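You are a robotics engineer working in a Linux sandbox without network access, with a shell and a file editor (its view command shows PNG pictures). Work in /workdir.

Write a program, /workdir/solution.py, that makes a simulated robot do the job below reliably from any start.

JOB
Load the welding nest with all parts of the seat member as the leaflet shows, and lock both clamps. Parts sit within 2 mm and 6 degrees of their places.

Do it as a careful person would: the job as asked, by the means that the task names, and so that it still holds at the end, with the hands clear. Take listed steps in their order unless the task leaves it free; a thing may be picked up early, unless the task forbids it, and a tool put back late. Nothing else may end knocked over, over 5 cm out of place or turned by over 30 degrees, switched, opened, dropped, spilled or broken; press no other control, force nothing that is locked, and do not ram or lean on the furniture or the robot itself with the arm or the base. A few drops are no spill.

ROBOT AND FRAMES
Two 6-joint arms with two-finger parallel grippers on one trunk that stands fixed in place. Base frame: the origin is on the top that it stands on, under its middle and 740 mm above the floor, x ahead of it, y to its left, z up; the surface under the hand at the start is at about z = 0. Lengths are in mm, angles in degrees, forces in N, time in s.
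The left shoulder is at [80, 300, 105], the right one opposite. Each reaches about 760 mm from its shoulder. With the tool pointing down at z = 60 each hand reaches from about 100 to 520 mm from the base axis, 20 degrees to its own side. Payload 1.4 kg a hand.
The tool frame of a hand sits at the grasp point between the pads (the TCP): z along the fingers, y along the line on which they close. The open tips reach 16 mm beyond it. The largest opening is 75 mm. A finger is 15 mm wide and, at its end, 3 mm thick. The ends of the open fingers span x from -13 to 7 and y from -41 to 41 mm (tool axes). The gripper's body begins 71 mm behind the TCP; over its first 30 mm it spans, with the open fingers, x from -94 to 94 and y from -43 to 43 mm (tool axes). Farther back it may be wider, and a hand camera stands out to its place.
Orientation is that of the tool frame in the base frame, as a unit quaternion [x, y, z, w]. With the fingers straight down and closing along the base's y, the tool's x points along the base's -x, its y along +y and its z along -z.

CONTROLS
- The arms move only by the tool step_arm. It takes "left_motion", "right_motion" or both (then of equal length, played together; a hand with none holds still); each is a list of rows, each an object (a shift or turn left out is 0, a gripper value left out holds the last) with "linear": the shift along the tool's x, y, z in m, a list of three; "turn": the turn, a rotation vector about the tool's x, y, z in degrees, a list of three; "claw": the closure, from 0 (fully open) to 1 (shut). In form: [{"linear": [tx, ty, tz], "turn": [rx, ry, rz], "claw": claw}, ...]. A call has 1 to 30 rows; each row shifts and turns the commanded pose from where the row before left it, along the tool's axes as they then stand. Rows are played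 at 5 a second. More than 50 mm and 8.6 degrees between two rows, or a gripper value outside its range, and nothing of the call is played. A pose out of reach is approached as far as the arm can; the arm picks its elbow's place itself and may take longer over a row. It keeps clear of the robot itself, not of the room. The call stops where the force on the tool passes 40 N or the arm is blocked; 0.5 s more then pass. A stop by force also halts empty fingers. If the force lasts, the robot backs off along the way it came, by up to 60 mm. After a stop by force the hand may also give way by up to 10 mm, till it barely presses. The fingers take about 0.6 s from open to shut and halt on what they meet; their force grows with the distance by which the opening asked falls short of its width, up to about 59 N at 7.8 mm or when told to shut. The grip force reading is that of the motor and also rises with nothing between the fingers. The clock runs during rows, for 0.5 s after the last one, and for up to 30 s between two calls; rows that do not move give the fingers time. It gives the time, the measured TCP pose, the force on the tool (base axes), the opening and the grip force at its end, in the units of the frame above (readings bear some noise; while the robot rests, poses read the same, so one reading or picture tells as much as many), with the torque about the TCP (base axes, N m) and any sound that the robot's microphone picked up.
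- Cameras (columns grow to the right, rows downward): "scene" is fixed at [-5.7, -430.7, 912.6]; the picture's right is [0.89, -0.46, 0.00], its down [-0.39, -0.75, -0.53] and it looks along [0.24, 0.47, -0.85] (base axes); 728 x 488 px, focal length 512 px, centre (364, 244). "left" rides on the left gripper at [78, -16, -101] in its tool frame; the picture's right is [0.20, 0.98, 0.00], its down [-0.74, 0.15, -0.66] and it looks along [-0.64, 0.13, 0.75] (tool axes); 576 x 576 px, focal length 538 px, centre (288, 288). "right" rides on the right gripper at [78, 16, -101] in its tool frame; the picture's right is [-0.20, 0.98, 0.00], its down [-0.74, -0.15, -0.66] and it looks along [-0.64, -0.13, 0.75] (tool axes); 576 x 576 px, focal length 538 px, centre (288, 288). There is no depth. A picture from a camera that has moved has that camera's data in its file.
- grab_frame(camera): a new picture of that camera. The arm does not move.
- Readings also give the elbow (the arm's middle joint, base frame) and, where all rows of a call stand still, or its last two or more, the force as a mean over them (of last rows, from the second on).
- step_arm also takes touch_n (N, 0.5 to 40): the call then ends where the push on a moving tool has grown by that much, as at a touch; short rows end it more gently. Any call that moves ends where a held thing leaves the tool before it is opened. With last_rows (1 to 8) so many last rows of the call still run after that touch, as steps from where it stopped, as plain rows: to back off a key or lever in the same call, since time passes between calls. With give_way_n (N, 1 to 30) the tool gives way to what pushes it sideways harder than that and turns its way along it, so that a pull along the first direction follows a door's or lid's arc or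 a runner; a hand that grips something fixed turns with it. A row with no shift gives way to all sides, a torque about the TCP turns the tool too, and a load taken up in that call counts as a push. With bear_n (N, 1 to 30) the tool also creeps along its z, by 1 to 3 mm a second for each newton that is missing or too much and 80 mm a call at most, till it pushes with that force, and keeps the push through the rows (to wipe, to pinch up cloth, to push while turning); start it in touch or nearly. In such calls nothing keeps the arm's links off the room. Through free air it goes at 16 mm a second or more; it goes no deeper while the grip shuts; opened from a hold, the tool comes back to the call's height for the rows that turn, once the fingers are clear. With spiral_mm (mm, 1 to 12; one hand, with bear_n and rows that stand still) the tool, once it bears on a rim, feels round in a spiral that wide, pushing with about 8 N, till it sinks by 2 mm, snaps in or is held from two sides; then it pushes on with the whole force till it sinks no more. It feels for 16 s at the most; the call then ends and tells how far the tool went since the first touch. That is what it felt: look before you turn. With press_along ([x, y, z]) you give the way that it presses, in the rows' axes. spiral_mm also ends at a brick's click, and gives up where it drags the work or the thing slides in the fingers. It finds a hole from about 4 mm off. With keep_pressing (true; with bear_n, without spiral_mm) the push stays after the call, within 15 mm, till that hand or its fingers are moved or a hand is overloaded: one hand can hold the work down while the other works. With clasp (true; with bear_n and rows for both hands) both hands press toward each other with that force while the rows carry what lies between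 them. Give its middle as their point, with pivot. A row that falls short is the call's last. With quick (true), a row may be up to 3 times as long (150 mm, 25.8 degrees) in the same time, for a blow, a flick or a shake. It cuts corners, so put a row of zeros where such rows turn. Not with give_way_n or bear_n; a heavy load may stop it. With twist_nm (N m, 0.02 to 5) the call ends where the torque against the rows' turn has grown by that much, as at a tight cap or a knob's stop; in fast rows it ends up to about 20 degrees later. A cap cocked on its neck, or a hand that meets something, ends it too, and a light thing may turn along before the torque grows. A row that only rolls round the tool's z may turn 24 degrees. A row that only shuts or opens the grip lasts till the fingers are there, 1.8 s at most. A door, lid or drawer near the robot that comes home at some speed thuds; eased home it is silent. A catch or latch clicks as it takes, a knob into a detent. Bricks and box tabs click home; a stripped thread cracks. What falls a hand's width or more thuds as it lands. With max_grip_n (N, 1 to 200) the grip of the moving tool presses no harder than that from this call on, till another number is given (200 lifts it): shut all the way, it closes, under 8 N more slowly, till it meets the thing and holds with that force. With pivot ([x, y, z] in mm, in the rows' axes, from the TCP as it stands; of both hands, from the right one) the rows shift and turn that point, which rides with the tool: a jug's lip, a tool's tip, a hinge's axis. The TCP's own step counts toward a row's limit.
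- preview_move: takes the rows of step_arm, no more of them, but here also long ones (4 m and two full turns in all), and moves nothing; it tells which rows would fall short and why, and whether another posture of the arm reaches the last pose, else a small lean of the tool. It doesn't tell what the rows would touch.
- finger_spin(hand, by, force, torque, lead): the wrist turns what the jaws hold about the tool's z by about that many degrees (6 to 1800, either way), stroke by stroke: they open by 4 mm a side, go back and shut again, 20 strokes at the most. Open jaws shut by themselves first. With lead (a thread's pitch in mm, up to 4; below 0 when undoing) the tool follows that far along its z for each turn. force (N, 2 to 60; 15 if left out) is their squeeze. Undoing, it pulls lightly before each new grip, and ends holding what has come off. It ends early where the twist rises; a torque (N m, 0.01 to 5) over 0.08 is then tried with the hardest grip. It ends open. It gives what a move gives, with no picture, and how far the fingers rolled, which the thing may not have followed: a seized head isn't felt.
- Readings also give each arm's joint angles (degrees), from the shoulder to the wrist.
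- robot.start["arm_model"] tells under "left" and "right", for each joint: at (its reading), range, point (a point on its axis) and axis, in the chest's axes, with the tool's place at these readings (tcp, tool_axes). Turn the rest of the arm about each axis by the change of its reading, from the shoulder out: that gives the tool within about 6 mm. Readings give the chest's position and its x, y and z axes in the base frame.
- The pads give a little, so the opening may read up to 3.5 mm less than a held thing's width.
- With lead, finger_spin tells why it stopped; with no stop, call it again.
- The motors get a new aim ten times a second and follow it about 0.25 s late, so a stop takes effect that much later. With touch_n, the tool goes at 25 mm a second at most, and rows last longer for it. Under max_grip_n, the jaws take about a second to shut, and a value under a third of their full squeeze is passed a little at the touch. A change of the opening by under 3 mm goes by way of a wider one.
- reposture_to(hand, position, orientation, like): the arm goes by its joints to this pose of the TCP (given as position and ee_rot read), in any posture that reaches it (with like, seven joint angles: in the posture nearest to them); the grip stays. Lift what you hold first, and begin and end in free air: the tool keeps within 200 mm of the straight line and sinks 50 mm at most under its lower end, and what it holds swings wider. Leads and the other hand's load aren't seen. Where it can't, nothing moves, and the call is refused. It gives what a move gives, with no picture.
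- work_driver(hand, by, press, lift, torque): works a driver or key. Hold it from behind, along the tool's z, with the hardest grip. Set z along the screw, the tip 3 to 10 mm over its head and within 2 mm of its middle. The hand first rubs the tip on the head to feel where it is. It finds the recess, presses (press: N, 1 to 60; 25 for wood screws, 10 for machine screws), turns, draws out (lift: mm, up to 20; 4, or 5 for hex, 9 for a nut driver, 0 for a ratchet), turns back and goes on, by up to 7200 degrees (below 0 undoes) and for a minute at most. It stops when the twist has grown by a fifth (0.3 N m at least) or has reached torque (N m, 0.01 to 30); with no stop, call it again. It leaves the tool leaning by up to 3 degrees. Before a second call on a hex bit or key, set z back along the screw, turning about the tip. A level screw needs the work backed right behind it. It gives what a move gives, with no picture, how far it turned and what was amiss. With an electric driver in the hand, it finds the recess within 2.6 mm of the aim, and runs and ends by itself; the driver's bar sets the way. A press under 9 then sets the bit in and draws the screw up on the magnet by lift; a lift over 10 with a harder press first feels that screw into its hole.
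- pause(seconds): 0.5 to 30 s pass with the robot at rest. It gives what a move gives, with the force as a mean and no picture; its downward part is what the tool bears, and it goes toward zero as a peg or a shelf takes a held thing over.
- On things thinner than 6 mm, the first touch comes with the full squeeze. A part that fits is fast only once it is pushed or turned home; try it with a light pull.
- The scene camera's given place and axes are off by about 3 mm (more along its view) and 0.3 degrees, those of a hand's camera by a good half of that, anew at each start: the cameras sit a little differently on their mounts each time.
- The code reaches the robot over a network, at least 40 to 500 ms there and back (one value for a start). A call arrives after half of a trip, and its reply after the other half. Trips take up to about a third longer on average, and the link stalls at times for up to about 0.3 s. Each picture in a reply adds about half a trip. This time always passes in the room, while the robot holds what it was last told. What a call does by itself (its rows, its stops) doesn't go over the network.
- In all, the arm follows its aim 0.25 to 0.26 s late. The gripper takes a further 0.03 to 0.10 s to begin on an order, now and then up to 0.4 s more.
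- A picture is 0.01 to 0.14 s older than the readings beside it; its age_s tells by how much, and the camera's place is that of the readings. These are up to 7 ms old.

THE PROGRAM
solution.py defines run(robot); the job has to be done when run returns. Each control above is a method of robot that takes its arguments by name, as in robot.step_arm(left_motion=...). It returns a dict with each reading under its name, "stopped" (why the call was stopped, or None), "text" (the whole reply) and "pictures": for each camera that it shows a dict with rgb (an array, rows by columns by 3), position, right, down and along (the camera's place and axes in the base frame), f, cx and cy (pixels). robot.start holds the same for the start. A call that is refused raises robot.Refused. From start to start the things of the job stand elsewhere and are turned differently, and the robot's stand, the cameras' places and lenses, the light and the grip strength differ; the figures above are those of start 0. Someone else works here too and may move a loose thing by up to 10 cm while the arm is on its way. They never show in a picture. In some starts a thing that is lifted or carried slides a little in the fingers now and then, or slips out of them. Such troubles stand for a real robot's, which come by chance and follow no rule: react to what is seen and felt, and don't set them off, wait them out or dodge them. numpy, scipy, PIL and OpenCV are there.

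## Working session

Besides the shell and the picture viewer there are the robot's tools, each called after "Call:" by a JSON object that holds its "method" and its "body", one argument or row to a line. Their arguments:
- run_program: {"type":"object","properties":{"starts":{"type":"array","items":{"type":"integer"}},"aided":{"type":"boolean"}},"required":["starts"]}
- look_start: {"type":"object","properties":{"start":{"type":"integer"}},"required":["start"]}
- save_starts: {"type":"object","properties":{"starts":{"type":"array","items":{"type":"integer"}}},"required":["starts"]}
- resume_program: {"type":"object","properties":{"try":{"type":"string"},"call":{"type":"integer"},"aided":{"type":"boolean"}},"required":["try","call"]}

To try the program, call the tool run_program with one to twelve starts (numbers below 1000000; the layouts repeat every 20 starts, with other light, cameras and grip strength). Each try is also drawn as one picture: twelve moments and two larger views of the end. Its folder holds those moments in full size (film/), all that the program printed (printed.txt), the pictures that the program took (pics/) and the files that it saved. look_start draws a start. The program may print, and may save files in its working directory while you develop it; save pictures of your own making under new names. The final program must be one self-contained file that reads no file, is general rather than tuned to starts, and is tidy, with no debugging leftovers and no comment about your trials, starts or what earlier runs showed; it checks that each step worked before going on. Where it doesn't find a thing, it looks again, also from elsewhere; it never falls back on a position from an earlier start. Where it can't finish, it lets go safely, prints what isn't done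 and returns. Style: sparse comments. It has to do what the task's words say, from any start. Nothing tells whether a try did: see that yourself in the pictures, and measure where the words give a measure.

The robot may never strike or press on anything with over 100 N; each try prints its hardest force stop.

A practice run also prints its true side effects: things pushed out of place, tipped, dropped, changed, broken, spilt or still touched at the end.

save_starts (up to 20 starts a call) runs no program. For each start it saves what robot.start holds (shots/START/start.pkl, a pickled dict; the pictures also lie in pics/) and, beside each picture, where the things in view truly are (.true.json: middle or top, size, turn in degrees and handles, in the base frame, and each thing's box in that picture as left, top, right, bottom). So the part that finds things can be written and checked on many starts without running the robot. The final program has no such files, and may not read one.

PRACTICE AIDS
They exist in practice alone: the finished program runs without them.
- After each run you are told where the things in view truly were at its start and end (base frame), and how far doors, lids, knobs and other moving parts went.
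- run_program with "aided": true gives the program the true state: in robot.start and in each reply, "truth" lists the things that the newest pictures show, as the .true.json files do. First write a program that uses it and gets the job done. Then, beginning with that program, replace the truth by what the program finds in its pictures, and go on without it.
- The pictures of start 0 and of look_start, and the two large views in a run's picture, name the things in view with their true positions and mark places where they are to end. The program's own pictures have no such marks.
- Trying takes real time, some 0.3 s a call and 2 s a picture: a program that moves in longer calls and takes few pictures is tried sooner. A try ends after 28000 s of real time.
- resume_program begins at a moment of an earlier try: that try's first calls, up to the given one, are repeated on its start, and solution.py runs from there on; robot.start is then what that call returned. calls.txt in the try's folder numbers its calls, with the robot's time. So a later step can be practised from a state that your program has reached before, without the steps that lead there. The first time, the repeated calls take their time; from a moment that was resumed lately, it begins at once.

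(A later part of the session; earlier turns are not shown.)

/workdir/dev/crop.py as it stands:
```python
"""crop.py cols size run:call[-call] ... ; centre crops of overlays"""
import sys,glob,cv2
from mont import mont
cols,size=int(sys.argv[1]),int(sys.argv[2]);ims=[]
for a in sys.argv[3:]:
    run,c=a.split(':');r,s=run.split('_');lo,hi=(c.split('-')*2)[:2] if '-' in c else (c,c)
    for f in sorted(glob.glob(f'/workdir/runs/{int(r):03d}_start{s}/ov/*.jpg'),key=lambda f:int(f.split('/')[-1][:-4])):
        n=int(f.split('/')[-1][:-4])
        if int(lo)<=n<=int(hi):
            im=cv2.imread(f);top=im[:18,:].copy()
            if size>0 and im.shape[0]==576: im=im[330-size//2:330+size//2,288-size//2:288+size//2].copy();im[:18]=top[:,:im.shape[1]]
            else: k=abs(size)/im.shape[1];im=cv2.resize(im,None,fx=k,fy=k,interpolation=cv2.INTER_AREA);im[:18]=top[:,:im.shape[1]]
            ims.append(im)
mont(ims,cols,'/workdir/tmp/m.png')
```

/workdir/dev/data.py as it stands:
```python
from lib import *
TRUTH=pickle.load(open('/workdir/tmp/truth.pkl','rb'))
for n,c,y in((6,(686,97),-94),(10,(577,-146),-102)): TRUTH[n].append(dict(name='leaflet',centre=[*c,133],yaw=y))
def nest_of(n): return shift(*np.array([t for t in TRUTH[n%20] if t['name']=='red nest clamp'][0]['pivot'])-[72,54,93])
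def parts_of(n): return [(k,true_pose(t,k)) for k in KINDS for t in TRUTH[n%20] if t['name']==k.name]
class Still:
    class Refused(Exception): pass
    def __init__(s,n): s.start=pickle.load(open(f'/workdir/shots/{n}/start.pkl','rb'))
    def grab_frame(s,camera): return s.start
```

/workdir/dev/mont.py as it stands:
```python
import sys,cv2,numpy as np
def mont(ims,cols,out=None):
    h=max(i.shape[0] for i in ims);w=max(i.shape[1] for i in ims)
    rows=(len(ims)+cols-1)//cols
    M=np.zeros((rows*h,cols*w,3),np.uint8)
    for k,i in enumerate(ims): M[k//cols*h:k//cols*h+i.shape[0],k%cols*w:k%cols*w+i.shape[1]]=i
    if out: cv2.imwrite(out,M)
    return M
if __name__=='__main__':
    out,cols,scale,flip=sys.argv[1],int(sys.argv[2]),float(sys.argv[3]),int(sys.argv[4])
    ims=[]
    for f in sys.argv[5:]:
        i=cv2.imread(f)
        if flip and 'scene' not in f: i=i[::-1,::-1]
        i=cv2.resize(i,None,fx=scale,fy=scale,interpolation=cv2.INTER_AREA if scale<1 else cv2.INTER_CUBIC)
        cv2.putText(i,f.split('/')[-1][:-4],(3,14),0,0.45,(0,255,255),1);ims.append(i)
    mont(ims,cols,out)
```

```bash
cd /workdir; cat dev/hooks.py; cat dev/ev.sh dev/mv.py; sed -n '/def follow/,/def open_to/p' tmp/src_v1/f_arm.py
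```

```text
# ================================================================ development hooks
import pickle,time,os,traceback
np.set_printoptions(precision=1,suppress=True,linewidth=200)
LOG=dict(moves=[],scenes=[],views=[]);CUR={'n':0,'truth':None,'clock':0,'k':0}
def P(*a):
    with open('log.txt','a') as f: print(f"[{CUR['n']} t{CUR['clock']:.0f} c{time.process_time():.0f}]",*a,file=f)
class Spy:
    def __init__(s,r): s.r=r;s.start=r.start;s.Refused=r.Refused
    def __getattr__(s,n):
        def f(**k):
            if CUR['n']>900 or len(LOG['views'])>210 or CUR['k']>22: raise SystemError('dev limit')
            CUR['n']+=1;x=getattr(s.r,n)(**k);CUR['clock']=x.get('clock',CUR['clock'])
            if n=='grab_frame': CUR['truth']=x.get('truth')
            extra=[l for l in x['text'].split('\n') if l and not l.startswith(('left','right','chest','clock'))]
            if n!='grab_frame' and (x['stopped'] or extra): P('  REPLY',extra)
            return x
        return f
def name_of(t): return t.kind.name.split()[-1] if hasattr(t,'kind') else 'nest' if len(t.body.solids)>8 else 'leaflet' if t.body is LEAFLET else 'lever'
def show(T): return np.r_[T[:3,3],rotvec(rz(-yaw_of(T))@T[:3,:3])[:2],yaw_of(T)]
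def overlay(view,items,tag):
    im=(255*(view.rgb/255)**.75).astype(np.uint8)[...,::-1].copy()
    im[view.blind^ndimage.binary_erosion(view.blind)]=(255,100,0)
    for px,col in items:
        for u,v in np.rint(px).astype(int):
            if 0<=u<im.shape[1] and 0<=v<im.shape[0]: im[v,u]=col
    if view.width==view.height: im=im[::-1,::-1].copy()
    cv2.putText(im,tag,(3,14),0,.45,(0,255,255),1)
    os.makedirs('ov',exist_ok=True);cv2.imwrite(f"ov/{view.n:03d}.jpg",im,[cv2.IMWRITE_JPEG_QUALITY,93])
def wrapm(cls,name):
    def deco(f):
        old=getattr(cls,name,None);setattr(cls,name,lambda s,*a,**k:f(old,s,*a,**k))
    return deco
@wrapm(Bench,'look')
def _(old,s,name):
    v=old(s,name);v.n=CUR['n'];v.items=[];v.tag=str(v.n);v.truth=CUR['truth']
    LOG['views'].append(dict(n=v.n,name=name,pose=v.pose,blind=np.packbits(v.blind),truth=v.truth,q=[a.q for a in s.arms],w=[a.width for a in s.arms],tool=[a.pose() for a in s.arms],obs=[]));v.log=LOG['views'][-1]
    return v
@wrapm(Bench,'observe')
def _(old,s,view,thing,least=0.5,**k):
    before=thing.pose();cam=view.camera.pose();loc=thing.local();others=[(o.body,o.pose()) for o in s.things(thing)]
    f=old(s,view,thing,least,**k);after=view.pose;view.pose=cam
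    view.items.append((view.project(apply(f.pose,Outline(view,thing.body,f.pose,others,3).points)),(0,0,255) if f.score<least else (0,255,0) if thing is s.nest else (255,0,255)))
    view.tag+=f' {name_of(thing)} {f.score:.2f}';overlay(view,view.items,view.tag);view.pose=after
    view.log['obs'].append(dict(name=name_of(thing),score=f.score,share=f.share,count=f.count,cam=cam,before=before,fit=f.pose,held=isinstance(thing.parent,Arm)))
    extra=''
    if view.truth and hasattr(thing,'kind'):
        c=apply(thing.pose(),(thing.body.low+thing.body.high)/2);tr=[t for t in view.truth if t['name']==thing.kind.name]
        if tr and 'nest' in CUR:
            t=min(tr,key=lambda t:norm(t['centre']-c));extra=f"vs truth {apply(CUR['nest']@inv(s.nest.pose()),c)-t['centre']} tilt {t['tilt']}"
    if view.width==view.height or f.score<least: P(f'    see {name_of(thing)} {f.score:.2f} n{f.count} d',gap(before,f.pose),extra)
    return f
@wrapm(Arm,'follow')
def _(old,s,path,*a,**k):
    q0,a0=s.q,s.aim
    try: return old(s,path,*a,**k)
    finally:
        LOG['moves'].append(dict(n=CUR['n'],side=s.side,q0=q0,a0=a0,path=path,q=s.q,aim=s.aim,load=s.load,F=s.force,args=a))
        if path[-1] is not None and CUR.get('verbose'):
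            G=s.pose(path[-1]);T=s.pose();P('      at',T[:3,3],'err',T[:3,3]-G[:3,3],rotvec(T[:3,:3]@G[:3,:3].T),'F',s.force,'w',s.width)
@wrapm(Arm,'steer')
def _(old,s,aims,rest):
    q0,a0=s.q,s.aim
    try: return old(s,aims,rest)
    finally:
        if CUR.get('kick'): LOG['moves'].append(dict(n=CUR['n'],side=s.side,q0=q0,a0=a0,path=[aims[-1]+s.sag(q0)],q=s.q,aim=aims[0],load=s.load,F=s.force,args='kick'))
@wrapm(Arm,'settle')
def _(old,s,T,tol,*a,**k):
    n=CUR['n'];v=CUR.get('verbose');CUR['kick']=1;m=old(s,T,tol,*a,**k);CUR['kick']=0;P(f"    settle {m:.1f}/{tol} in {CUR['n']-n}");return m
@wrapm(Arm,'open_to')
def _(old,s,w,*a,**k):
    r=old(s,w,*a,**k)
    if w==0: P('    width',s.width)
    return r
@wrapm(Grasp,'__init__')
def _(old,s,kind,*a): old(s,kind,*a);s.desc=a
@wrapm(Job,'plan')
def _(old,s,part,pose,gives,*a,**k):
    r=old(s,part,pose,gives,*a,**k);e,arm,grasp,turn=r[:4]
    if not a and arm: P('  plan',name_of(part),show(pose),f'{e:.0f}',*([arm.side,grasp.desc,'q',arm.joints(pose@turn@grasp.pose),f'give {gives.get((arm,grasp),99):.0f}'] if arm else []))
    return r
@wrapm(Job,'choose_stop')
def _(old,s,*a):
    r=old(s,*a);P('  stop',None if r is None else show(r));return r
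@wrapm(Job,'see_clamp')
def _(old,s,view,clamp):
    r=old(s,view,clamp);T=s.nest.pose()@clamp.at(clamp.angle)
    view.items.append((view.project(apply(T,Outline(view,clamp.body,T,[],3).points)),(0,255,255)));overlay(view,view.items,view.tag)
    P('    clamp',clamp.name,r,f'{clamp.angle:.1f}','truth',[t['now'] for t in view.truth or [] if t['name'].startswith(clamp.name[:3]) and 'now' in t]);return r
def traced(name,verbose=0):
    if not hasattr(Job,name): return
    @wrapm(Job,name)
    def _(old,s,*a,**k):
        P(name.upper(),*[getattr(x,'name',None) or getattr(x,'side','') for x in a]);v=CUR.get('verbose');CUR['verbose']=verbose
        try: return old(s,*a,**k)
        except Trouble as e: P('  TROUBLE in',name,':',e);raise
        finally: CUR['verbose']=v
for n in('load','fetch','deliver','pick','set_down','recover','swing'): traced(n)
for n in('insert','lock'): traced(n,1)
@wrapm(Bench,'review')
def _(old,s,view):
    CUR['k']+=1;before=list(s.parts);old(s,view);overlay(view,view.items,view.tag)
    new=[p for p in s.parts if p not in before];gone=[p for p in before if p not in s.parts]
    f=lambda ps:' '.join(f'{name_of(p)}({p.pose()[0,3]:.0f},{p.pose()[1,3]:.0f};{p.score:.2f})' for p in ps)
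    P('  review',view.log['name'],'NEW '+f(new) if new else '','GONE '+f(gone) if gone else '',[sum(p.kind is k for p in s.parts) for k in KINDS],f'doubt {s.doubt.sum()/100:.0f}')
@wrapm(Job,'check_hold')
def _(old,s,arm,*a):
    CUR['k']=0;part=arm.held;before=part.local()
    try: return old(s,arm,*a)
    finally:
        d=gap(before,part.local())
        if norm(d[:3])>5 or norm(d[3:5])>5: P('  SLID',name_of(part),d)
@wrapm(Job,'check_seat')
def _(old,s,arm,part,seat):
    try: return old(s,arm,part,seat)
    finally: P('  SEAT',name_of(part),gap(seat,part.local()))
_run=run
@wrapm(Bench,'__init__')
def _(old,s,r): CUR['job']=s;old(s,r)
def run(robot):
    for t in robot.start.get('truth') or []:
        if t['name']=='red nest clamp': CUR['nest']=shift(*np.array(t['pivot'])-[72,54,93])
    try: (EXPERIMENT or _run)(Spy(robot))
    except Exception as e: P(traceback.format_exc());print('EXC',CUR['n'],repr(e))
    finally:
        j=CUR['job']
        for a in j.arms: P(a.side,'offsets',j.estimate.mean[a.offsets],'flex',10*j.estimate.mean[a.flex],'foot',j.estimate.mean[a.foot],'tip',j.estimate.mean[a.tip])
        LOG['mean']=j.estimate.mean;LOG['nest']=j.nest.pose() if j.nest.base is not None else None
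        pickle.dump(LOG,open('log.pkl','wb'))
#!/bin/bash
# events of a run
for d in /workdir/runs/$1_start*; do echo "== $(basename $d) $(tail -1 $d/log.txt | cut -d']' -f1) pics $(ls $d/pics/*.png | wc -l) stops $(grep -c SET_DOWN $d/log.txt)"; grep "SLID\|REPLY\|TROUBLE in \(fetch\|deliver\|swing\)\|Error\|NOTE" $d/log.txt | grep -v "heard: click'\]$" | cut -c1-${2:-200} | awk '{k=$0;sub(/^[^]]*\]/,"",k);if(k!=p)print;p=k}' | head -${3:-10}; done
cat /workdir/runs/$1_start*/log.txt | grep " settle " | awk '{split($(NF-2),a,"/"); n[a[2]]++; c[a[2]]+=$NF; if(a[1]>a[2])f[a[2]]++; if(a[1]>2.5 && a[1]>a[2])g[a[2]]++} END{for(k in n) printf "tol %s n %d calls %.1f fail %d bad %d; ", k,n[k],c[k]/n[k],f[k],g[k]; print ""}'
from lib import *
L=pickle.load(open(f'runs/{sys.argv[1]}/log.pkl','rb'));np.set_printoptions(precision=1,formatter={'float':lambda x:f'{x:4.1f}'})
for m in L['moves']:
    if int(sys.argv[2])<=m['n']<=int(sys.argv[3]):
        g=m['path'][-1];print(m['n'],'want',g-m['q0'],'got',m['q']-m['q0'],'lead',m['aim']-m['q'],'err',apply(chain(m['q'])[0],(0,0,10))-apply(chain(g)[0],(0,0,10)),'F',np.rint(m['F']).astype(int))
    def follow(self, path, pace=35, free=True, **options):
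        """Go through these joint angles, leading each joint by what its friction holds back."""
        if any(q is None for q in path):
            raise Trouble('out of reach')
        rows, q, aim, slack = [], self.q, self.aim, self.slack
        lead = aim - q + SOFTNESS * torques(q, (0, 0, self.load))
        for goal in path:
            way = goal - q
            span = gap(chain(q)[0], chain(goal)[0])
            count = math.ceil(max(norm(span[:3]), 5 * norm(span[3:]), 5 * np.abs(way).max(), 1) / pace)
            for q in np.linspace(q, goal, count + 1)[1:]:
                lead = np.clip(lead + FRICTION / 0.2 * way / count, *self.leads)
                before, aim = aim, np.clip(q + lead - SOFTNESS * torques(q, (0, 0, self.load)), *self.limits)
                rows += make_rows(chain(before)[0], chain(aim)[0])
            slack = np.clip(slack + way, -BACKLASH, BACKLASH)
        start = self.q
        try:
            reply = self.play(rows, **options)
        finally:
            self.estimate.fade(self.drift, DRIFT, 0.97 * math.exp(-norm(self.q - start) / 60))
        self.aim = aim
        self.slack = np.where(np.abs(way) > 1, slack, np.clip(self.slack + self.q - start, -BACKLASH, BACKLASH))
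        if free:
            sliding = (lead == self.leads) & (np.abs(way) > 0.1)
            self.leads += 0.5 * sliding * np.clip(q - self.q, -0.8, 0.8)
            self.leads = np.clip(self.leads, [-FRICTION - 1.3, FRICTION - 1.3], [-FRICTION + 1.3, FRICTION + 1.3])
        return reply

    def move(self, T, pace=20, free=True, **options):
        """Go straight to T."""
        start = self.pose()
        way = gap(start, T)
        steps = np.linspace(0, 1, 2 + int(norm(way[:3]) / 20))[1:-1]
        path = [self.joints_near(nudge(start, s * way)) for s in steps]
        goal = self.joints(T, 0.5)
        return self.follow(path + [self.joints_near(T) if goal is None else goal], pace, free, **options)

    def miss(self, T, points):
        error = apply(self.pose(), points) - apply(T, points)
        return norm(error * (1, 1, 0.6), 1).max()

    def settle(self, T, tolerance, points=((0, 0, 10),), tries=7):
        """Correct until these points of the tool lie where they would at T."""
        for _ in range(tries):
            if self.miss(T, points) < tolerance:
                break
            self.move(T, 10)
        return self.miss(T, points)

    def open_to(self, width):
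```

```bash
cd /workdir; python3 dev/mv.py 019_start3 160 180; grep -n "^\[1[67][0-9] " runs/019_start3/log.txt | cut -c1-200
```

```text
160 want [ 0.0  0.1  0.0 -0.2 -0.5  0.0] got [ 0.1  0.0 -0.0 -0.8 -0.1 -0.0] lead [-0.1  1.9 -0.1 -2.5 -2.1  0.0] err [ 2.6  2.1  0.3] F [0 0 0]
161 want [ 0.0  0.1  0.0  0.5 -0.5  0.0] got [ 0.1  0.0 -0.0  0.2 -0.1  0.0] lead [-0.1  2.0 -0.1  2.4 -2.4 -0.0] err [ 1.6  2.1  0.4] F [0 0 0]
162 want [ 0.0  0.1  0.0  0.6 -0.5  0.0] got [ 0.0 -0.0  0.1 -0.0  0.0  0.0] lead [-0.0  2.4 -0.2  2.8 -2.7 -0.0] err [ 2.4  1.8  0.3] F [1 1 1]
163 want [ 0.0  0.0  0.0  0.6 -0.5  0.0] got [-0.0 -0.0  0.0  0.0 -0.0 -0.0] lead [ 0.0  0.0 -0.2  3.1 -3.1  0.0] err [ 2.3  1.4 -0.1] F [3 0 0]
165 want [-0.4  0.5  0.0 -0.1  0.0 -0.6] got [-0.1  0.2 -0.3  0.1 -0.0 -0.2] lead [-1.0  2.5  0.2 -1.9  0.0 -2.0] err [ 1.6  2.0  3.4] F [0 1 1]
166 want [-0.4  0.6  0.0  0.1  0.0 -0.5] got [-0.0  0.0 -0.0  0.1  0.1 -0.2] lead [-1.3  2.9 -0.1  1.7 -0.1 -2.0] err [ 1.2  2.8  3.5] F [-1  0  0]
167 want [-0.4  0.6  0.0  0.0  0.0 -0.6] got [ 0.0  0.0  0.0  0.0  0.1 -0.2] lead [-1.6  3.2 -0.2 -0.0 -0.1 -2.3] err [ 0.9  3.1  3.4] F [0 1 1]
168 want [-0.4  0.5  0.0  0.0  0.0 -0.4] got [ 0.0  0.1 -0.1  0.1  0.0 -0.2] lead [-2.0  3.5 -0.1 -0.1 -0.0 -2.1] err [ 0.9  2.9  3.5] F [-2  0  1]
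169 want [-0.4  0.5  0.0  0.0  0.0 -0.2] got [-0.0  0.0 -0.0  0.1  0.1 -0.2] lead [-2.3  3.9 -0.1 -0.1 -0.1 -1.9] err [ 0.5  2.8  3.5] F [-4  0  0]
170 want [-0.4  0.5  0.0  0.0  0.0  0.2] got [-0.0 -0.0  0.0 -0.0  0.1  0.2] lead [-2.4  4.1 -0.2  0.0 -0.1  1.3] err [ 0.8  3.0  3.5] F [1 1 1]
171 want [-0.5  0.5  0.0  0.0  0.0  0.0] got [ 0.0  0.0 -0.1  0.1  0.0  0.0] lead [-2.5  4.0 -0.1 -0.1 -0.0 -0.0] err [ 0.7  3.3  3.5] F [2 0 2]
172 want [-0.5  0.6  0.0  0.0  0.0  0.0] got [-0.1 -0.0 -0.0 -0.0  0.1 -0.1] lead [-2.4  4.1 -0.1  0.0 -0.1  0.1] err [ 0.8  3.2  3.6] F [2 0 2]
173 want [-0.4  0.6  0.0  0.0 -0.3  0.0] got [ 0.0  0.0 -0.0  0.1 -0.0  0.0] lead [-2.4  4.0 -0.1 -0.1 -1.8 -0.0] err [ 0.7  3.6  3.6] F [0 1 0]
174 want [-0.4  0.6  0.0  0.0 -0.3  0.1] got [ 0.0  0.0 -0.1  0.1  0.0  0.1] lead [-2.4  4.0 -0.1 -0.1 -2.1  1.1] err [ 0.7  3.9  3.6] F [-2  1  0]
175 want [-0.4  0.6  0.0  0.0 -0.3  0.0] got [ 0.0  0.0 -0.0 -0.0  0.0  0.0] lead [-2.4  4.1 -0.1  0.0 -2.5 -0.0] err [ 0.8  3.7  3.6] F [-1  1  0]
176 want [-0.4  0.6  0.0  0.0 -0.3  0.0] got [ 0.0  0.0 -0.0  0.1  0.0  0.0] lead [-2.4  4.1 -0.1 -0.1 -2.9 -0.0] err [ 0.6  3.6  3.6] F [0 0 1]
177 want [-0.4  0.6  0.0 -0.0 -0.3  0.0] got [ 0.0 -0.0  0.0 -0.1 -0.1 -0.0] lead [-2.4  4.1 -0.2 -2.1 -3.0  0.0] err [ 0.6  3.5  3.5] F [0 0 1]
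178 want [-0.4  0.6  0.0 -0.0 -0.3  0.0] got [-0.0  0.0 -0.0  0.0 -0.0  0.0] lead [-2.4  4.0 -0.1 -2.2 -3.1 -0.0] err [ 0.5  3.5  3.5] F [0 1 0]
179 want [ 1.8 -1.8 -7.3  9.6 -0.1  1.8] got [ 1.4 -1.8 -6.9  9.3 -0.0  1.8] lead [ 0.7 -1.4 -1.6  1.5 -0.8  0.9] err [-0.6 -2.1 -2.0] F [ 0 -1 -2]
133:[163 t411 c60]     settle 2.9/1.5 in 10
134:[164 t411 c61]     see nest 0.58 n270 d [ 0.7 -0.4 -0.4  0.2  0.   0.4] 
135:[164 t411 c61]     see tube 0.63 n135 d [-0.1 -1.5 -0.5 -0.4 -0.3 -0.1] vs truth [ 0.3 -1.6 -0.4] tilt 0
136:[178 t432 c61]     settle 4.3/1.1 in 14
137:[178 t432 c61]   TROUBLE in pick : the way to the crush tube is blocked
138:[178 t432 c61]   TROUBLE in fetch : the way to the crush tube is blocked
139:[178 t432 c61] RECOVER
140:[179 t435 c61] FETCH crush tube 
```

```bash
cd /workdir; python3 dev/mv.py 019_start6 310 326; python3 dev/mv.py 019_start6 508 523
```

```text
310 want [-0.9  0.0  0.3  0.0  0.0 -0.3] got [-0.2 -0.1  0.0  0.1  0.0 -0.4] lead [-2.9  0.1  3.1 -0.1 -0.0 -2.4] err [-1.9  2.8  1.6] F [ 0 -3 -2]
312 want [-0.8  0.0  0.9 -0.8  0.2  0.0] got [ 0.1  0.0  0.1 -0.3 -0.1  0.1] lead [-1.8 -0.0  2.6 -2.6  1.8 -0.1] err [-1.3  4.2  3.8] F [ 1  0 -1]
313 want [-0.8  0.0  0.9 -0.6  0.2  0.0] got [ 0.0  0.0  0.3 -0.2  0.3 -0.0] lead [-2.2 -0.0  2.7 -2.5  1.9  0.0] err [-2.5  3.6  2.5] F [ 0  0 -1]
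314 want [-0.8  0.7  0.0  0.2  0.2  0.0] got [ 0.0  0.6 -0.1  0.7  0.1  0.0] lead [-2.5  1.5 -0.0  1.4  1.8 -0.0] err [-3.5  0.6  0.5] F [ 1 -3 -2]
315 want [-0.8  0.2  0.0 -0.1  0.0  0.0] got [ 0.1 -0.0 -0.1 -0.0 -0.1  0.0] lead [-2.9  1.3 -0.1 -2.2  0.1 -0.0] err [-3.0  1.7  1.0] F [ 1 -2 -1]
316 want [-0.8  0.2  0.0  0.0  0.0  0.3] got [ 0.3  0.1 -0.1  0.1 -0.0  0.8] lead [-3.3  1.6 -0.1 -0.1  0.0  0.9] err [-4.0  2.5  0.6] F [ 1 -2 -2]
317 want [-1.0  0.2  0.0  0.0  0.0 -0.5] got [-0.2  0.4 -0.2  0.0  0.1 -0.1] lead [-2.9  1.4  0.1 -0.0 -0.1 -1.8] err [-2.6  2.7  0.3] F [ 0 -2 -2]
318 want [-1.0  0.0  0.0  0.2  0.0 -0.4] got [-0.1  0.1 -0.4  0.1  0.0 -0.1] lead [-3.1 -0.1  0.2  1.4 -0.0 -2.0] err [-2.3  4.3  1.4] F [ 1 -4 -1]
319 want [-1.0  0.0  0.4  0.0  0.0 -0.4] got [-0.1 -0.0 -0.0  0.0  0.0 -0.0] lead [-3.1  0.0  2.5 -0.0 -0.0 -2.4] err [-2.4  4.3  2.0] F [ 0 -3 -2]
320 want [-0.9  0.0  0.4  0.0  0.0 -0.4] got [ 0.0  0.0 -0.0 -0.0 -0.0 -0.3] lead [-3.2 -0.0  2.8  0.0  0.0 -2.4] err [-2.4  4.2  1.8] F [ 2 -2 -2]
321 want [-0.9  0.0  0.4  0.0  0.0  0.0] got [-0.0 -0.0  0.1  0.0 -0.0  0.1] lead [-3.1  0.0  3.1 -0.0  0.0 -0.1] err [-2.8  3.3  1.4] F [ 0 -2 -2]
322 want [-0.9  0.0  0.3  0.0  0.0  0.0] got [-0.1  0.0  0.1 -0.0  0.0  0.0] lead [-3.0 -0.0  3.0  0.0 -0.0 -0.0] err [-2.5  2.9  0.9] F [ 0 -4 -2]
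323 want [-0.8  0.0  0.2  0.0  0.0  0.0] got [-0.0 -0.0 -0.0 -0.0 -0.0  0.0] lead [-3.0  0.0  2.9  0.0  0.0 -0.0] err [-2.3  3.0  1.1] F [ 1 -4 -2]
324 want [-0.8  0.0  0.2  0.0  0.0  0.0] got [ 0.1  0.0  0.0  0.0  0.0  0.0] lead [-3.1 -0.0  2.9 -0.0 -0.0 -0.0] err [-3.1  2.9  0.9] F [ 1 -3 -2]
325 want [-0.8  0.0  0.2  0.0  0.0  0.0] got [ 0.1 -0.1 -0.1  0.1 -0.0  0.1] lead [-3.1  0.1  3.0 -0.1  0.0 -0.1] err [-2.6  2.9  1.4] F [ 1 -4 -2]
326 want [ 2.9 -4.3 -6.9 11.9 -0.4  2.9] got [ 4.3 -3.9 -8.2 12.3 -0.5  3.6] lead [-1.1 -1.2  0.1  0.8 -0.8  0.2] err [-3.2  7.0  4.6] F [ 1 -1 -4]
509 want [ 0.1  0.9  0.0 -0.3  0.0  0.0] got [ 0.2  0.1 -0.1 -0.0  0.1  0.2] lead [ 0.4  3.3 -0.0 -2.0 -0.1 -0.2] err [ 1.0  0.2  6.4] F [-3  0  0]
510 want [ 0.0  0.9  0.0 -0.2  0.1  0.0] got [ 0.1 -0.0  0.0 -0.0  0.0 -0.0] lead [-0.1  3.8 -0.2 -2.2  1.4  0.0] err [ 0.7 -0.0  6.4] F [-1  0  2]
511 want [ 0.0  0.9  0.0 -0.2  0.0  0.0] got [ 0.0  0.0 -0.1  0.1  0.0 -0.0] lead [-0.0  4.1 -0.1 -2.6 -0.0  0.0] err [ 0.7 -0.2  6.3] F [-3  0  2]
512 want [ 0.0  0.9  0.0 -0.1  0.0  0.0] got [-0.0 -0.0  0.0 -0.0 -0.0  0.0] lead [ 0.0  4.5 -0.2 -2.9  0.0 -0.0] err [ 0.8 -0.2  6.3] F [-2  0  2]
513 want [ 0.0  0.9  0.0 -0.1  0.0  0.0] got [ 0.0  0.0  0.0  0.0 -0.0 -0.0] lead [-0.0  4.7 -0.2 -3.2  0.0  0.0] err [ 0.8  0.0  6.2] F [-1 -1  2]
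514 want [ 0.0  0.9  0.0 -0.1 -0.1  0.0] got [-0.0  0.0 -0.0  0.0  0.0 -0.0] lead [ 0.0  4.7 -0.1 -3.2 -1.5  0.0] err [ 0.8 -0.0  6.2] F [-1  1  2]
515 want [ 0.0  0.9  0.0 -0.1 -0.1  0.0] got [-0.0  0.0 -0.1  0.0 -0.0  0.0] lead [ 0.0  4.7 -0.1 -3.2 -1.9 -0.0] err [ 0.8 -0.0  6.1] F [-2  0  3]
516 want [ 0.0  0.9  0.0 -0.1 -0.1  0.0] got [-0.0 -0.0  0.1 -0.0 -0.0 -0.0] lead [ 0.0  4.7 -0.2 -3.1 -2.2  0.0] err [ 0.8  0.0  6.1] F [ 0 -1  3]
517 want [ 0.0  0.8  0.0 -0.1 -0.1  0.0] got [-0.0  0.0 -0.1  0.0 -0.0  0.0] lead [ 0.0  4.7 -0.1 -3.2 -2.6 -0.0] err [ 1.0 -0.1  6.1] F [-2 -1  2]
518 want [ 0.0  0.8  0.0 -0.1 -0.1  0.0] got [ 0.0  0.0 -0.0  0.0  0.0 -0.0] lead [-0.0  4.7 -0.1 -3.1 -2.7  0.0] err [ 1.0  0.1  6.1] F [-2  0  2]
519 want [ 0.0  0.9  0.0 -0.1 -0.1  0.0] got [ 0.0  0.1 -0.1  0.1  0.0  0.0] lead [-0.0  4.6 -0.1 -3.1 -2.7 -0.0] err [ 1.2 -0.0  6.1] F [-2  1  1]
520 want [ 0.0  0.8  0.0  0.0  0.0 -0.3] got [-0.0 -0.0  0.0  0.0 -0.0  0.0] lead [ 0.0  4.7 -0.2 -0.0  0.0 -1.6] err [ 1.1 -0.3  6.0] F [-1 -1  3]
521 want [ 0.0  0.8  0.0  0.0  0.0 -0.3] got [ 0.0  0.0  0.0  0.0  0.0  0.0] lead [ 0.0  4.7 -0.1  0.0  0.0 -2.0] err [ 1.1 -0.2  6.0] F [-1  0  2]
522 want [ 0.0  0.8  0.0  0.0  0.0 -0.3] got [ 0.0  0.0 -0.0  0.0  0.0 -0.0] lead [-0.0  4.7 -0.1 -0.0 -0.0 -2.3] err [ 1.2 -0.2  6.0] F [-1  0  2]
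523 want [-1.5 -1.6 -7.2  9.3  0.1 -1.6] got [-1.2 -1.6 -7.0  9.2 -0.0 -1.4] lead [-0.7 -1.5 -1.5  1.3  0.8 -1.0] err [-0.2  2.6 -1.0] F [ 1  1 -2]
```

```bash
cd /workdir; sed -n '/^\[29[0-9] /,/^\[327 /p' runs/019_start6/log.txt | cut -c1-220; sed -n '/^\[48[0-9] /,/^\[524 /p' runs/019_start6/log.txt | cut -c1-220; python3 dev/crop.py 3 -480 19_3:164-164 19_6:311-311 19_6:508-508
```

```text
[298 t674 c90]     settle 3.2/2.5 in 10
[299 t674 c90]     see bracket 0.68 n195 d [ 1.1 -1.8  0.1 -0.3 -0.1  0.2] vs truth [-0.2 -0.3 -0.4] tilt 0
[310 t691 c90]     settle 3.6/1.5 in 10
[311 t691 c90]     see bracket 0.72 n218 d [ 1.9  0.5  0.8 -0.  -0.3 -0.6] vs truth [-0.4 -1.3 -0.3] tilt 0
[325 t711 c90]     settle 3.7/1.1 in 14
[325 t711 c90]   TROUBLE in pick : the way to the seat bracket is blocked
[325 t711 c90]   TROUBLE in fetch : the way to the seat bracket is blocked
[325 t711 c90] RECOVER
[326 t714 c90] FETCH seat bracket 
[327 t714 c91]   review scene NEW tube(251,-111;0.62)  [1, 3, 1, 1, 2, 4] doubt 491
[482 t996 c119]     settle 0.6/0.9 in 3
[483 t997 c119]       at [311.6 168.3 106.8] err [-1.4  0.7 -1. ] [ 0.2  0.4 -0.1] F [ 3.6 -3.7  1.4] w 18.2
[484 t998 c119]       at [312.3 167.8 104.3] err [-0.8 -0.2  0.2] [ 0.1  0.3 -0.2] F [ 3.2 -3.2  2.5] w 18.2
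[485 t999 c119]       at [312.2 168.3 100.1] err [-0.1  1.7  0.1] [ 0.3  0.  -0. ] F [ 4.1 -2.5  0.9] w 18.2
[486 t1000 c119]       at [313.  168.8  97. ] err [0.2 1.2 0.6] [ 0.3 -0.1 -0. ] F [ 3.  -1.1  2.2] w 18.2
[487 t1002 c119]       at [313.4 169.1  87.7] err [ 0.3  0.9 -0.3] [ 0.4 -0.4 -0.1] F [1.  0.8 1.9] w 18.2
[489 t1006 c119]       at [303.7 169.4 122.2] err [0.8 1.6 0.4] [0.2 0.2 0.3] F [ 1.9  0.7 -3.2] w 26.9
[490 t1006 c119]     see nest 0.66 n945 d [-0.2 -0.5  0.3 -0.3  0.1  0. ] 
[490 t1006 c120]     see nut 0.80 n90 d [ 0.6  1.1 -0.7  1.  -0.8 -0.2] vs truth [ 0.1  0.2 -0.9] tilt 0
[490 t1006 c120]   SEAT nut [ 0.1  0.2  0.1  0.3 -0.2 -0.1]
[490 t1006 c120] LOAD yellow weld nut 
[490 t1006 c121] FETCH yellow weld nut 
[491 t1006 c121]   review scene   [1, 2, 1, 1, 2, 4] doubt 493
[491 t1006 c127]   plan nut [472.7 184.9  -0.    0.   -0.   27.5] 137 left (30, 0, 16, 0) q [-15.8  40.  -17.2  67.2  14.  -70. ] give 99
[494 t1022 c129]     see nest 0.67 n308 d [-0.1 -0.9 -1.3  0.1  0.1 -0.1] 
[494 t1022 c129]     see nut 0.85 n92 d [ 1.4  1.9 -3.   1.1  0.1 -1.5] vs truth [-0.7  0.4  0.3] tilt 0
[494 t1022 c129]   review left   [1, 2, 1, 1, 2, 4] doubt 485
[494 t1022 c129] PICK left    
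[495 t1026 c129]     settle 0.9/2.5 in 0
[496 t1026 c130]     see nest 0.64 n246 d [ 0.1 -1.8 -0.2  0.2  0.3 -0. ] 
[496 t1026 c130]     see nut 0.78 n119 d [ 1.6  1.3 -1.8  0.8  0.3  0.1] vs truth [-0.7  0.8  0.2] tilt 0
[507 t1043 c130]     settle 2.5/1.5 in 10
[508 t1043 c131]     see nest 0.57 n246 d [-0.1 -0.4 -0.1  0.   0.3 -0.1] 
[508 t1043 c131]     see nut 0.72 n126 d [ 1.4  1.  -1.2  0.8  0.1  0.2] vs truth [-0.6  1.1  0.2] tilt 0
[522 t1064 c131]     settle 3.9/0.7 in 14
[522 t1064 c131]   TROUBLE in pick : the way to the yellow weld nut is blocked
[522 t1064 c131]   TROUBLE in fetch : the way to the yellow weld nut is blocked
[522 t1064 c131] RECOVER
[523 t1066 c131] FETCH yellow weld nut 
[524 t1066 c131]   review scene   [1, 2, 1, 1, 2, 4] doubt 485
```

View /workdir/tmp/m.png

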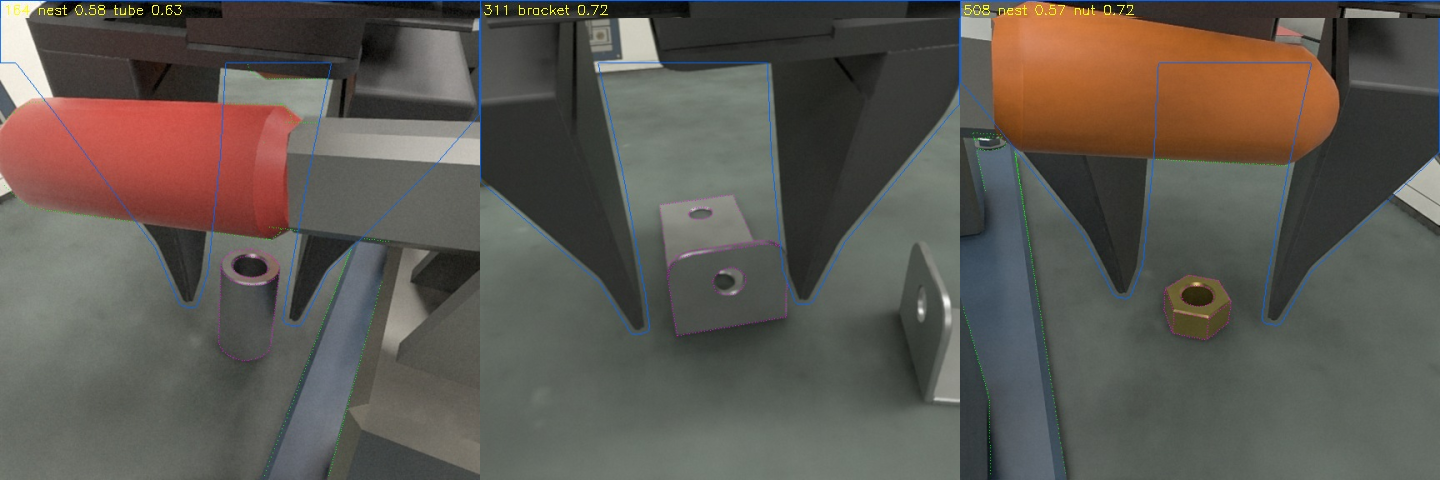

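```bash
cd /workdir; cat dev/clr.py; python3 dev/clr.py 019_start3 164; python3 dev/clr.py 019_start6 311 508; grep "plan" runs/019_start6/log.txt runs/019_start3/log.txt | cut -c1-220
```

```text
from data import *
run=sys.argv[1];L=log_of(run);b=Bench(Still(0));ims=[]
for v in L['views']:
    if v['n'] in eval(sys.argv[2]):
        i=int(v['name']=='right');o=[o for o in v['obs'] if o['name']=='nest'][0];T=inv(o['fit'])@v['tool'][i];h=make_hand(round(v['w'][i]),1-2*i)
        pts=apply(inv(T),b.nest.body.cloud);print(v['n'],T[:3,3],'x',T[:3,0],'z',T[:3,2],v['w'][i])
        for k,s in enumerate(h.solids):
            d=(pts@s.planes[:,:3].T+s.planes[:,3]).max(1);j=d.argmin()
            if d[j]<14: print('   solid',k,f'{d[j]:.1f}','tool',pts[j].round(),'nest',b.nest.body.cloud[j].round())
        w=load_view('',v,o['cam']);ims.append(draw(w,[(b.nest.body,o['fit'])]))
mont(ims,3,'tmp/m.png')
runs/019_start6/log.txt:[35 t104 c23]   plan channel [169.8 532.9   0.   -0.   -0.  170.5] 1 left (0, 0, 16, 0) q [ 63.    1.7  35.9  52.5 -16.8  74.8] give 0
runs/019_start6/log.txt:[101 t286 c51]   plan tube [445.1   6.7  -0.1   0.    0.    1.7] 3 right (0, 0, 24, 0) q [ 38.7  35.8 -12.1  38.7  -0.3   6.7] give 2
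runs/019_start6/log.txt:[101 t286 c51]   plan tube [178.2 244.8   0.   -0.   -0.    8. ] 2 left (0, 0, 8, 0) q [-14.8 -27.1  55.3  64.3   7.8 -79.9] give 0
runs/019_start6/log.txt:[153 t406 c64]   plan tube [445.1   6.2  -0.1   0.    0.    1.7] 1 left (0, 0, 24, 0) q [-36.4  39.7 -17.3  48.4   2.   -5. ] give 0
runs/019_start6/log.txt:[190 t467 c70]   plan stiffener [540.2 409.   -0.1  -0.   -0.  105.9] 42 left (0, -7, 0, 0) q [ 17.6  51.6 -38.4  73.8  -0.9 -85.9] give 99
runs/019_start6/log.txt:[228 t536 c77]   plan pressing [394.1 520.4  -0.    0.   -0.   65.7] 10 left (0, 0, 0, 0) q [ 34.9  43.6 -23.7  75.4  -0.9 -28.4] give 4
runs/019_start6/log.txt:[250 t574 c79]   plan pressing [396.  523.6   0.   -0.    0.   65.5] 11 left (0, 0, 24, 0) q [ 29.8  24.3   7.5  43.2  13.1 -30.8] give 10
runs/019_start6/log.txt:[282 t634 c89]   plan bracket [ 224.2  -94.4    0.    -0.     0.1 -177.8] 10 right (180, 0, 16, 0) q [ 62.2  -8.6  45.4  41.2 -12.1  59. ] give 0
runs/019_start6/log.txt:[327 t714 c91]   plan bracket [ 140.7 -189.9    0.2    0.     0.1   72.8] 34 left (180, 0, 16, 0) q [-74.7  39.7 -16.2  57.6  -9.5  33.7] give inf
runs/019_start6/log.txt:[327 t714 c91]   plan bracket [ 223.7  -93.9    0.    -0.     0.1 -177.8] 16 left (0, 0, 8, 0) q [-73.1  34.9  -8.3  70.5  -8.5 107. ] give 5
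runs/019_start6/log.txt:[361 t783 c97]   plan bracket [ 140.6 -190.     0.2    0.     0.1   72.8] 3 left (180, 0, 16, 0) q [-75.1  39.8 -16.9  58.1  -9.6  33.5] give 2
runs/019_start6/log.txt:[396 t841 c103]   plan nut [216.1  70.1   0.1   0.   -0.   51.8] 4 left (0, 0, 32, 0) q [-61.7  -4.3  45.3  33.4  24.3 -46.5] give 0
runs/019_start6/log.txt:[396 t841 c103]   plan nut [ 293.1 -182.7   -0.     0.    -0.     8.8] 1 left (0, 0, 32, 0) q [-63.2  43.2 -18.6  38.4   5.4  -8. ] give 0
runs/019_start6/log.txt:[429 t897 c108]   plan nut [216.1  70.    0.1   0.   -0.   51.9] 9 left (0, 0, 32, 0) q [-62.2  -4.2  45.2  33.3  24.6 -47. ] give 5
runs/019_start6/log.txt:[429 t897 c109]   plan nut [324.9  20.9  -0.    0.   -0.   28.8] 6 left (0, 0, -8, 0) q [-54.5  28.7   4.5  61.1   7.   99. ] give 0
runs/019_start6/log.txt:[462 t956 c116]   plan nut [216.1  70.    0.1   0.   -0.   54.5] 6 left (0, 0, 24, 0) q [-58.1  -0.2  39.4  40.   18.2 -47.4] give 2
runs/019_start6/log.txt:[491 t1006 c127]   plan nut [472.7 184.9  -0.    0.   -0.   27.5] 137 left (30, 0, 16, 0) q [-15.8  40.  -17.2  67.2  14.  -70. ] give 99
runs/019_start6/log.txt:[524 t1066 c137]   plan nut [472.3 185.7  -0.1   0.    0.   26.3] 115 left (0, 0, 24, 0) q [-10.6  39.4 -15.2  67.4 -24.8  85.1] give 2
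runs/019_start6/log.txt:[529 t1083 c145]   plan nut [472.4 184.1  -0.1   0.    0.   26.8] 143 left (0, 0, 24, 0) q [-10.6  40.4 -16.5  67.8 -24.9  84.5] give 2
runs/019_start6/log.txt:[568 t1154 c156]   plan nut [472.8 188.3  -0.   -0.   -0.   30.2] 143 left (30, 7, 16, 0) q [-16.4  48.5 -31.6  80.8  16.1 -73.7] give 99
runs/019_start6/log.txt:[603 t1222 c160]   plan nut [ 99.3 618.4   0.    0.    0.    0.1] 1 left (0, 0, -8, 0) q [ 92.1  15.1  24.3  55.6  -8.9 -85.8] give 0
runs/019_start3/log.txt:[36 t108 c19]   plan channel [123.5 508.3  -0.    0.    0.  138.8] 1 left (0, 0, 16, 0) q [ 71.4 -10.3  46.9  48.7  13.6 -67.5] give 0
runs/019_start3/log.txt:[105 t301 c46]   plan tube [208.3 238.3  -0.    0.   -0.    3.8] 3 left (0, 0, 8, 0) q [-19.5 -19.7  51.6  52.7   1.5 -24.5] give 0
runs/019_start3/log.txt:[145 t374 c58]   plan tube [454.6 309.8  -0.    0.    0.   -2.8] 97 left (0, 0, 16, 0) q [  2.4  28.6  -1.2  62.  -17.   78.1] give 5
runs/019_start3/log.txt:[180 t435 c66]   plan tube [454.  308.4  -0.   -0.   -0.   -2.8] 109 left (0, 7, 24, 0) q [ -3.3  36.1 -11.7  74.6  22.9 -92.3] give 99
runs/019_start3/log.txt:[224 t521 c75]   plan stiffener [528.3 395.3   0.1  -0.    0.  117.7] 9 left (0, 0, 32, 0) q [ 18.5  45.3 -27.3  68.1 -33.3  77.8] give 2
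runs/019_start3/log.txt:[267 t602 c83]   plan pressing [430.4 588.8  -0.    0.1   0.   92.3] 2 left (0, 0, 38, 0) q [ 29.9  33.3  -3.2  41.5  32.2 -57.2] give 0
runs/019_start3/log.txt:[345 t750 c98]   plan pressing [139.7 599.3   0.    0.   -0.    0.1] 1 left (0, 0, 38, 0) q [ 88.3  10.5  27.6  52.8 -39.3  86.6] give 0
runs/019_start3/log.txt:[408 t855 c109]   plan bracket [ 222.6 -125.4   -0.     0.     0.    75.4] 7 left (180, 0, 0, 0) q [-68.4  44.2 -23.1  70.7  -1.7  34.8] give 0
runs/019_start3/log.txt:[408 t855 c109]   plan bracket [219.7  -9.6  -0.    0.    0.   92.2] 2 left (180, 0, 0, 0) q [-61.9  20.2  14.7  57.   -1.7  24.4] give 0
runs/019_start3/log.txt:[442 t916 c114]   plan bracket [ 222.6 -125.7   -0.    -0.     0.    75.4] 3 left (180, 0, 8, 0) q [-67.   37.  -11.9  60.2  -6.2  36.1] give 2
runs/019_start3/log.txt:[498 t1021 c123]   plan nut [411.7  62.6  -0.   -0.   -0.   20.6] 1 left (0, 0, 32, 0) q [-41.4  26.6   7.7  41.   27.  -59. ] give 0
runs/019_start3/log.txt:[533 t1075 c126]   plan nut [310.9  20.   -0.   -0.   -0.    3.4] 1 left (0, 0, 32, 0) q [-46.7   8.3  33.7  17.9  -6.7   7.2] give 0
runs/019_start3/log.txt:[591 t1165 c132]   plan nut [563.4 160.6  -0.   -0.   -0.    3. ] 1 left (0, 0, 32, 0) q [-18.   39.  -11.   33.1   9.4 -19.3] give 0
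runs/019_start3/log.txt:[634 t1234 c135]   plan nut [562.7 161.5  -0.    0.    0.    3.5] 40 left (0, 7, -8, 0) q [-23.1  53.5 -37.4  68.2   6.5  92.3] give 99
runs/019_start3/log.txt:[634 t1234 c135]   plan nut [410.9  63.3  -0.1  -0.   -0.   21.3] 1 left (0, 0, 32, 0) q [-33.5  17.6  22.   20.   -4.1   3.3] give 0
runs/019_start3/log.txt:[634 t1234 c135]   plan nut [ 471.1 -126.2    0.    -0.    -0.    13. ] 1 left (0, 0, 32, 0) q [-46.2  57.7 -44.3  45.8  -1.8  -0.4] give 0
runs/019_start3/log.txt:[649 t1259 c137]   plan nut [ 472.  -124.5   -0.    -0.    -0.     7.3] 4 left (0, 0, 44, 0) q [-53.9  64.1 -53.9  56.   36.4 -53.7] give 3
runs/019_start3/log.txt:[649 t1259 c137]   plan nut [410.9  63.2  -0.   -0.   -0.   21.3] 1 left (0, 0, 32, 0) q [-33.1  17.7  22.1  19.8  -4.5   3.5] give 0
runs/019_start3/log.txt:[682 t1309 c138]   plan nut [410.6  63.3  -0.1  -0.   -0.1  21.4] 6 left (0, 0, -32, 0) q [-51.4  26.4  18.7  36.3  29.2 108.8] give 2
runs/019_start3/log.txt:[682 t1309 c138]   plan nut [ 471.9 -124.6   -0.    -0.    -0.     7.3] 4 left (0, 0, 44, 0) q [-54.   64.5 -54.6  56.4  36.6 -53.8] give 3
runs/019_start3/log.txt:[697 t1333 c140]   plan nut [563.2 161.5   0.    0.    0.    3.5] 40 left (0, 7, -8, 0) q [-23.   54.  -38.2  68.7   6.4  92.3] give 99
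runs/019_start3/log.txt:[697 t1333 c140]   plan nut [411.1  63.3  -0.1  -0.   -0.1  21.4] 6 left (0, 0, -32, 0) q [-51.7  26.7  18.4  36.6  29.5 108.5] give 2
runs/019_start3/log.txt:[771 t1452 c146]   plan nut [ 470.3 -127.1   -0.    -0.    -0.     7.2] 10 right (0, 0, 44, 0) q [ 12.4  22.3  17.6  21.3  34.4 -47. ] give 9
runs/019_start3/log.txt:[813 t1534 c152]   plan nut [563.2 161.2   0.    0.    0.    3.5] 40 left (0, 7, -8, 0) q [-22.8  54.1 -38.3  68.7   6.2  92.3] give 99
runs/019_start3/log.txt:[832 t1580 c154]   plan nut [563.7 162.2   0.   -0.    0.    2.2] 42 left (30, 0, 24, 0) q [-18.5  52.3 -37.1  60.3  17.2 -49.1] give 99
runs/019_start3/log.txt:[848 t1610 c157]   plan nut [564.  162.9  -0.1  -0.    0.    3.4] 43 left (0, -7, 24, 0) q [-19.   52.8 -38.4  66.6  21.9 -82.8] give 99
runs/019_start3/log.txt:[864 t1636 c158]   plan nut [563.3 161.5  -0.1   0.   -0.    3.3] 43 left (45, 0, -24, 0) q [-27.9  52.3 -29.6  63.2  22.2 103.9] give 99
runs/019_start3/log.txt:[881 t1672 c161]   plan nut [562.6 161.2  -0.1  -0.   -0.1   2.9] 44 left (0, 0, 24, 0) q [-17.   46.6 -26.2  48.1   6.7 -19.5] give 3
runs/019_start3/log.txt:[897 t1704 c165]   plan nut [563.1 162.5  -0.2  -0.   -0.1   3.4] 48 left (45, 0, 24, 0) q [-12.5  55.3 -42.9  66.4 -22.   55.7] give 99Traceback (most recent call last):
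  File "/workdir/dev/clr.py", line 4, in <module>
    if v['n'] in eval(sys.argv[2]):
       ^^^^^^^^^^^^^^^^^^^^^^^^^^^
TypeError: argument of type 'int' is not iterable
Traceback (most recent call last):
  File "/workdir/dev/clr.py", line 4, in <module>
    if v['n'] in eval(sys.argv[2]):
       ^^^^^^^^^^^^^^^^^^^^^^^^^^^
TypeError: argument of type 'int' is not iterable
```

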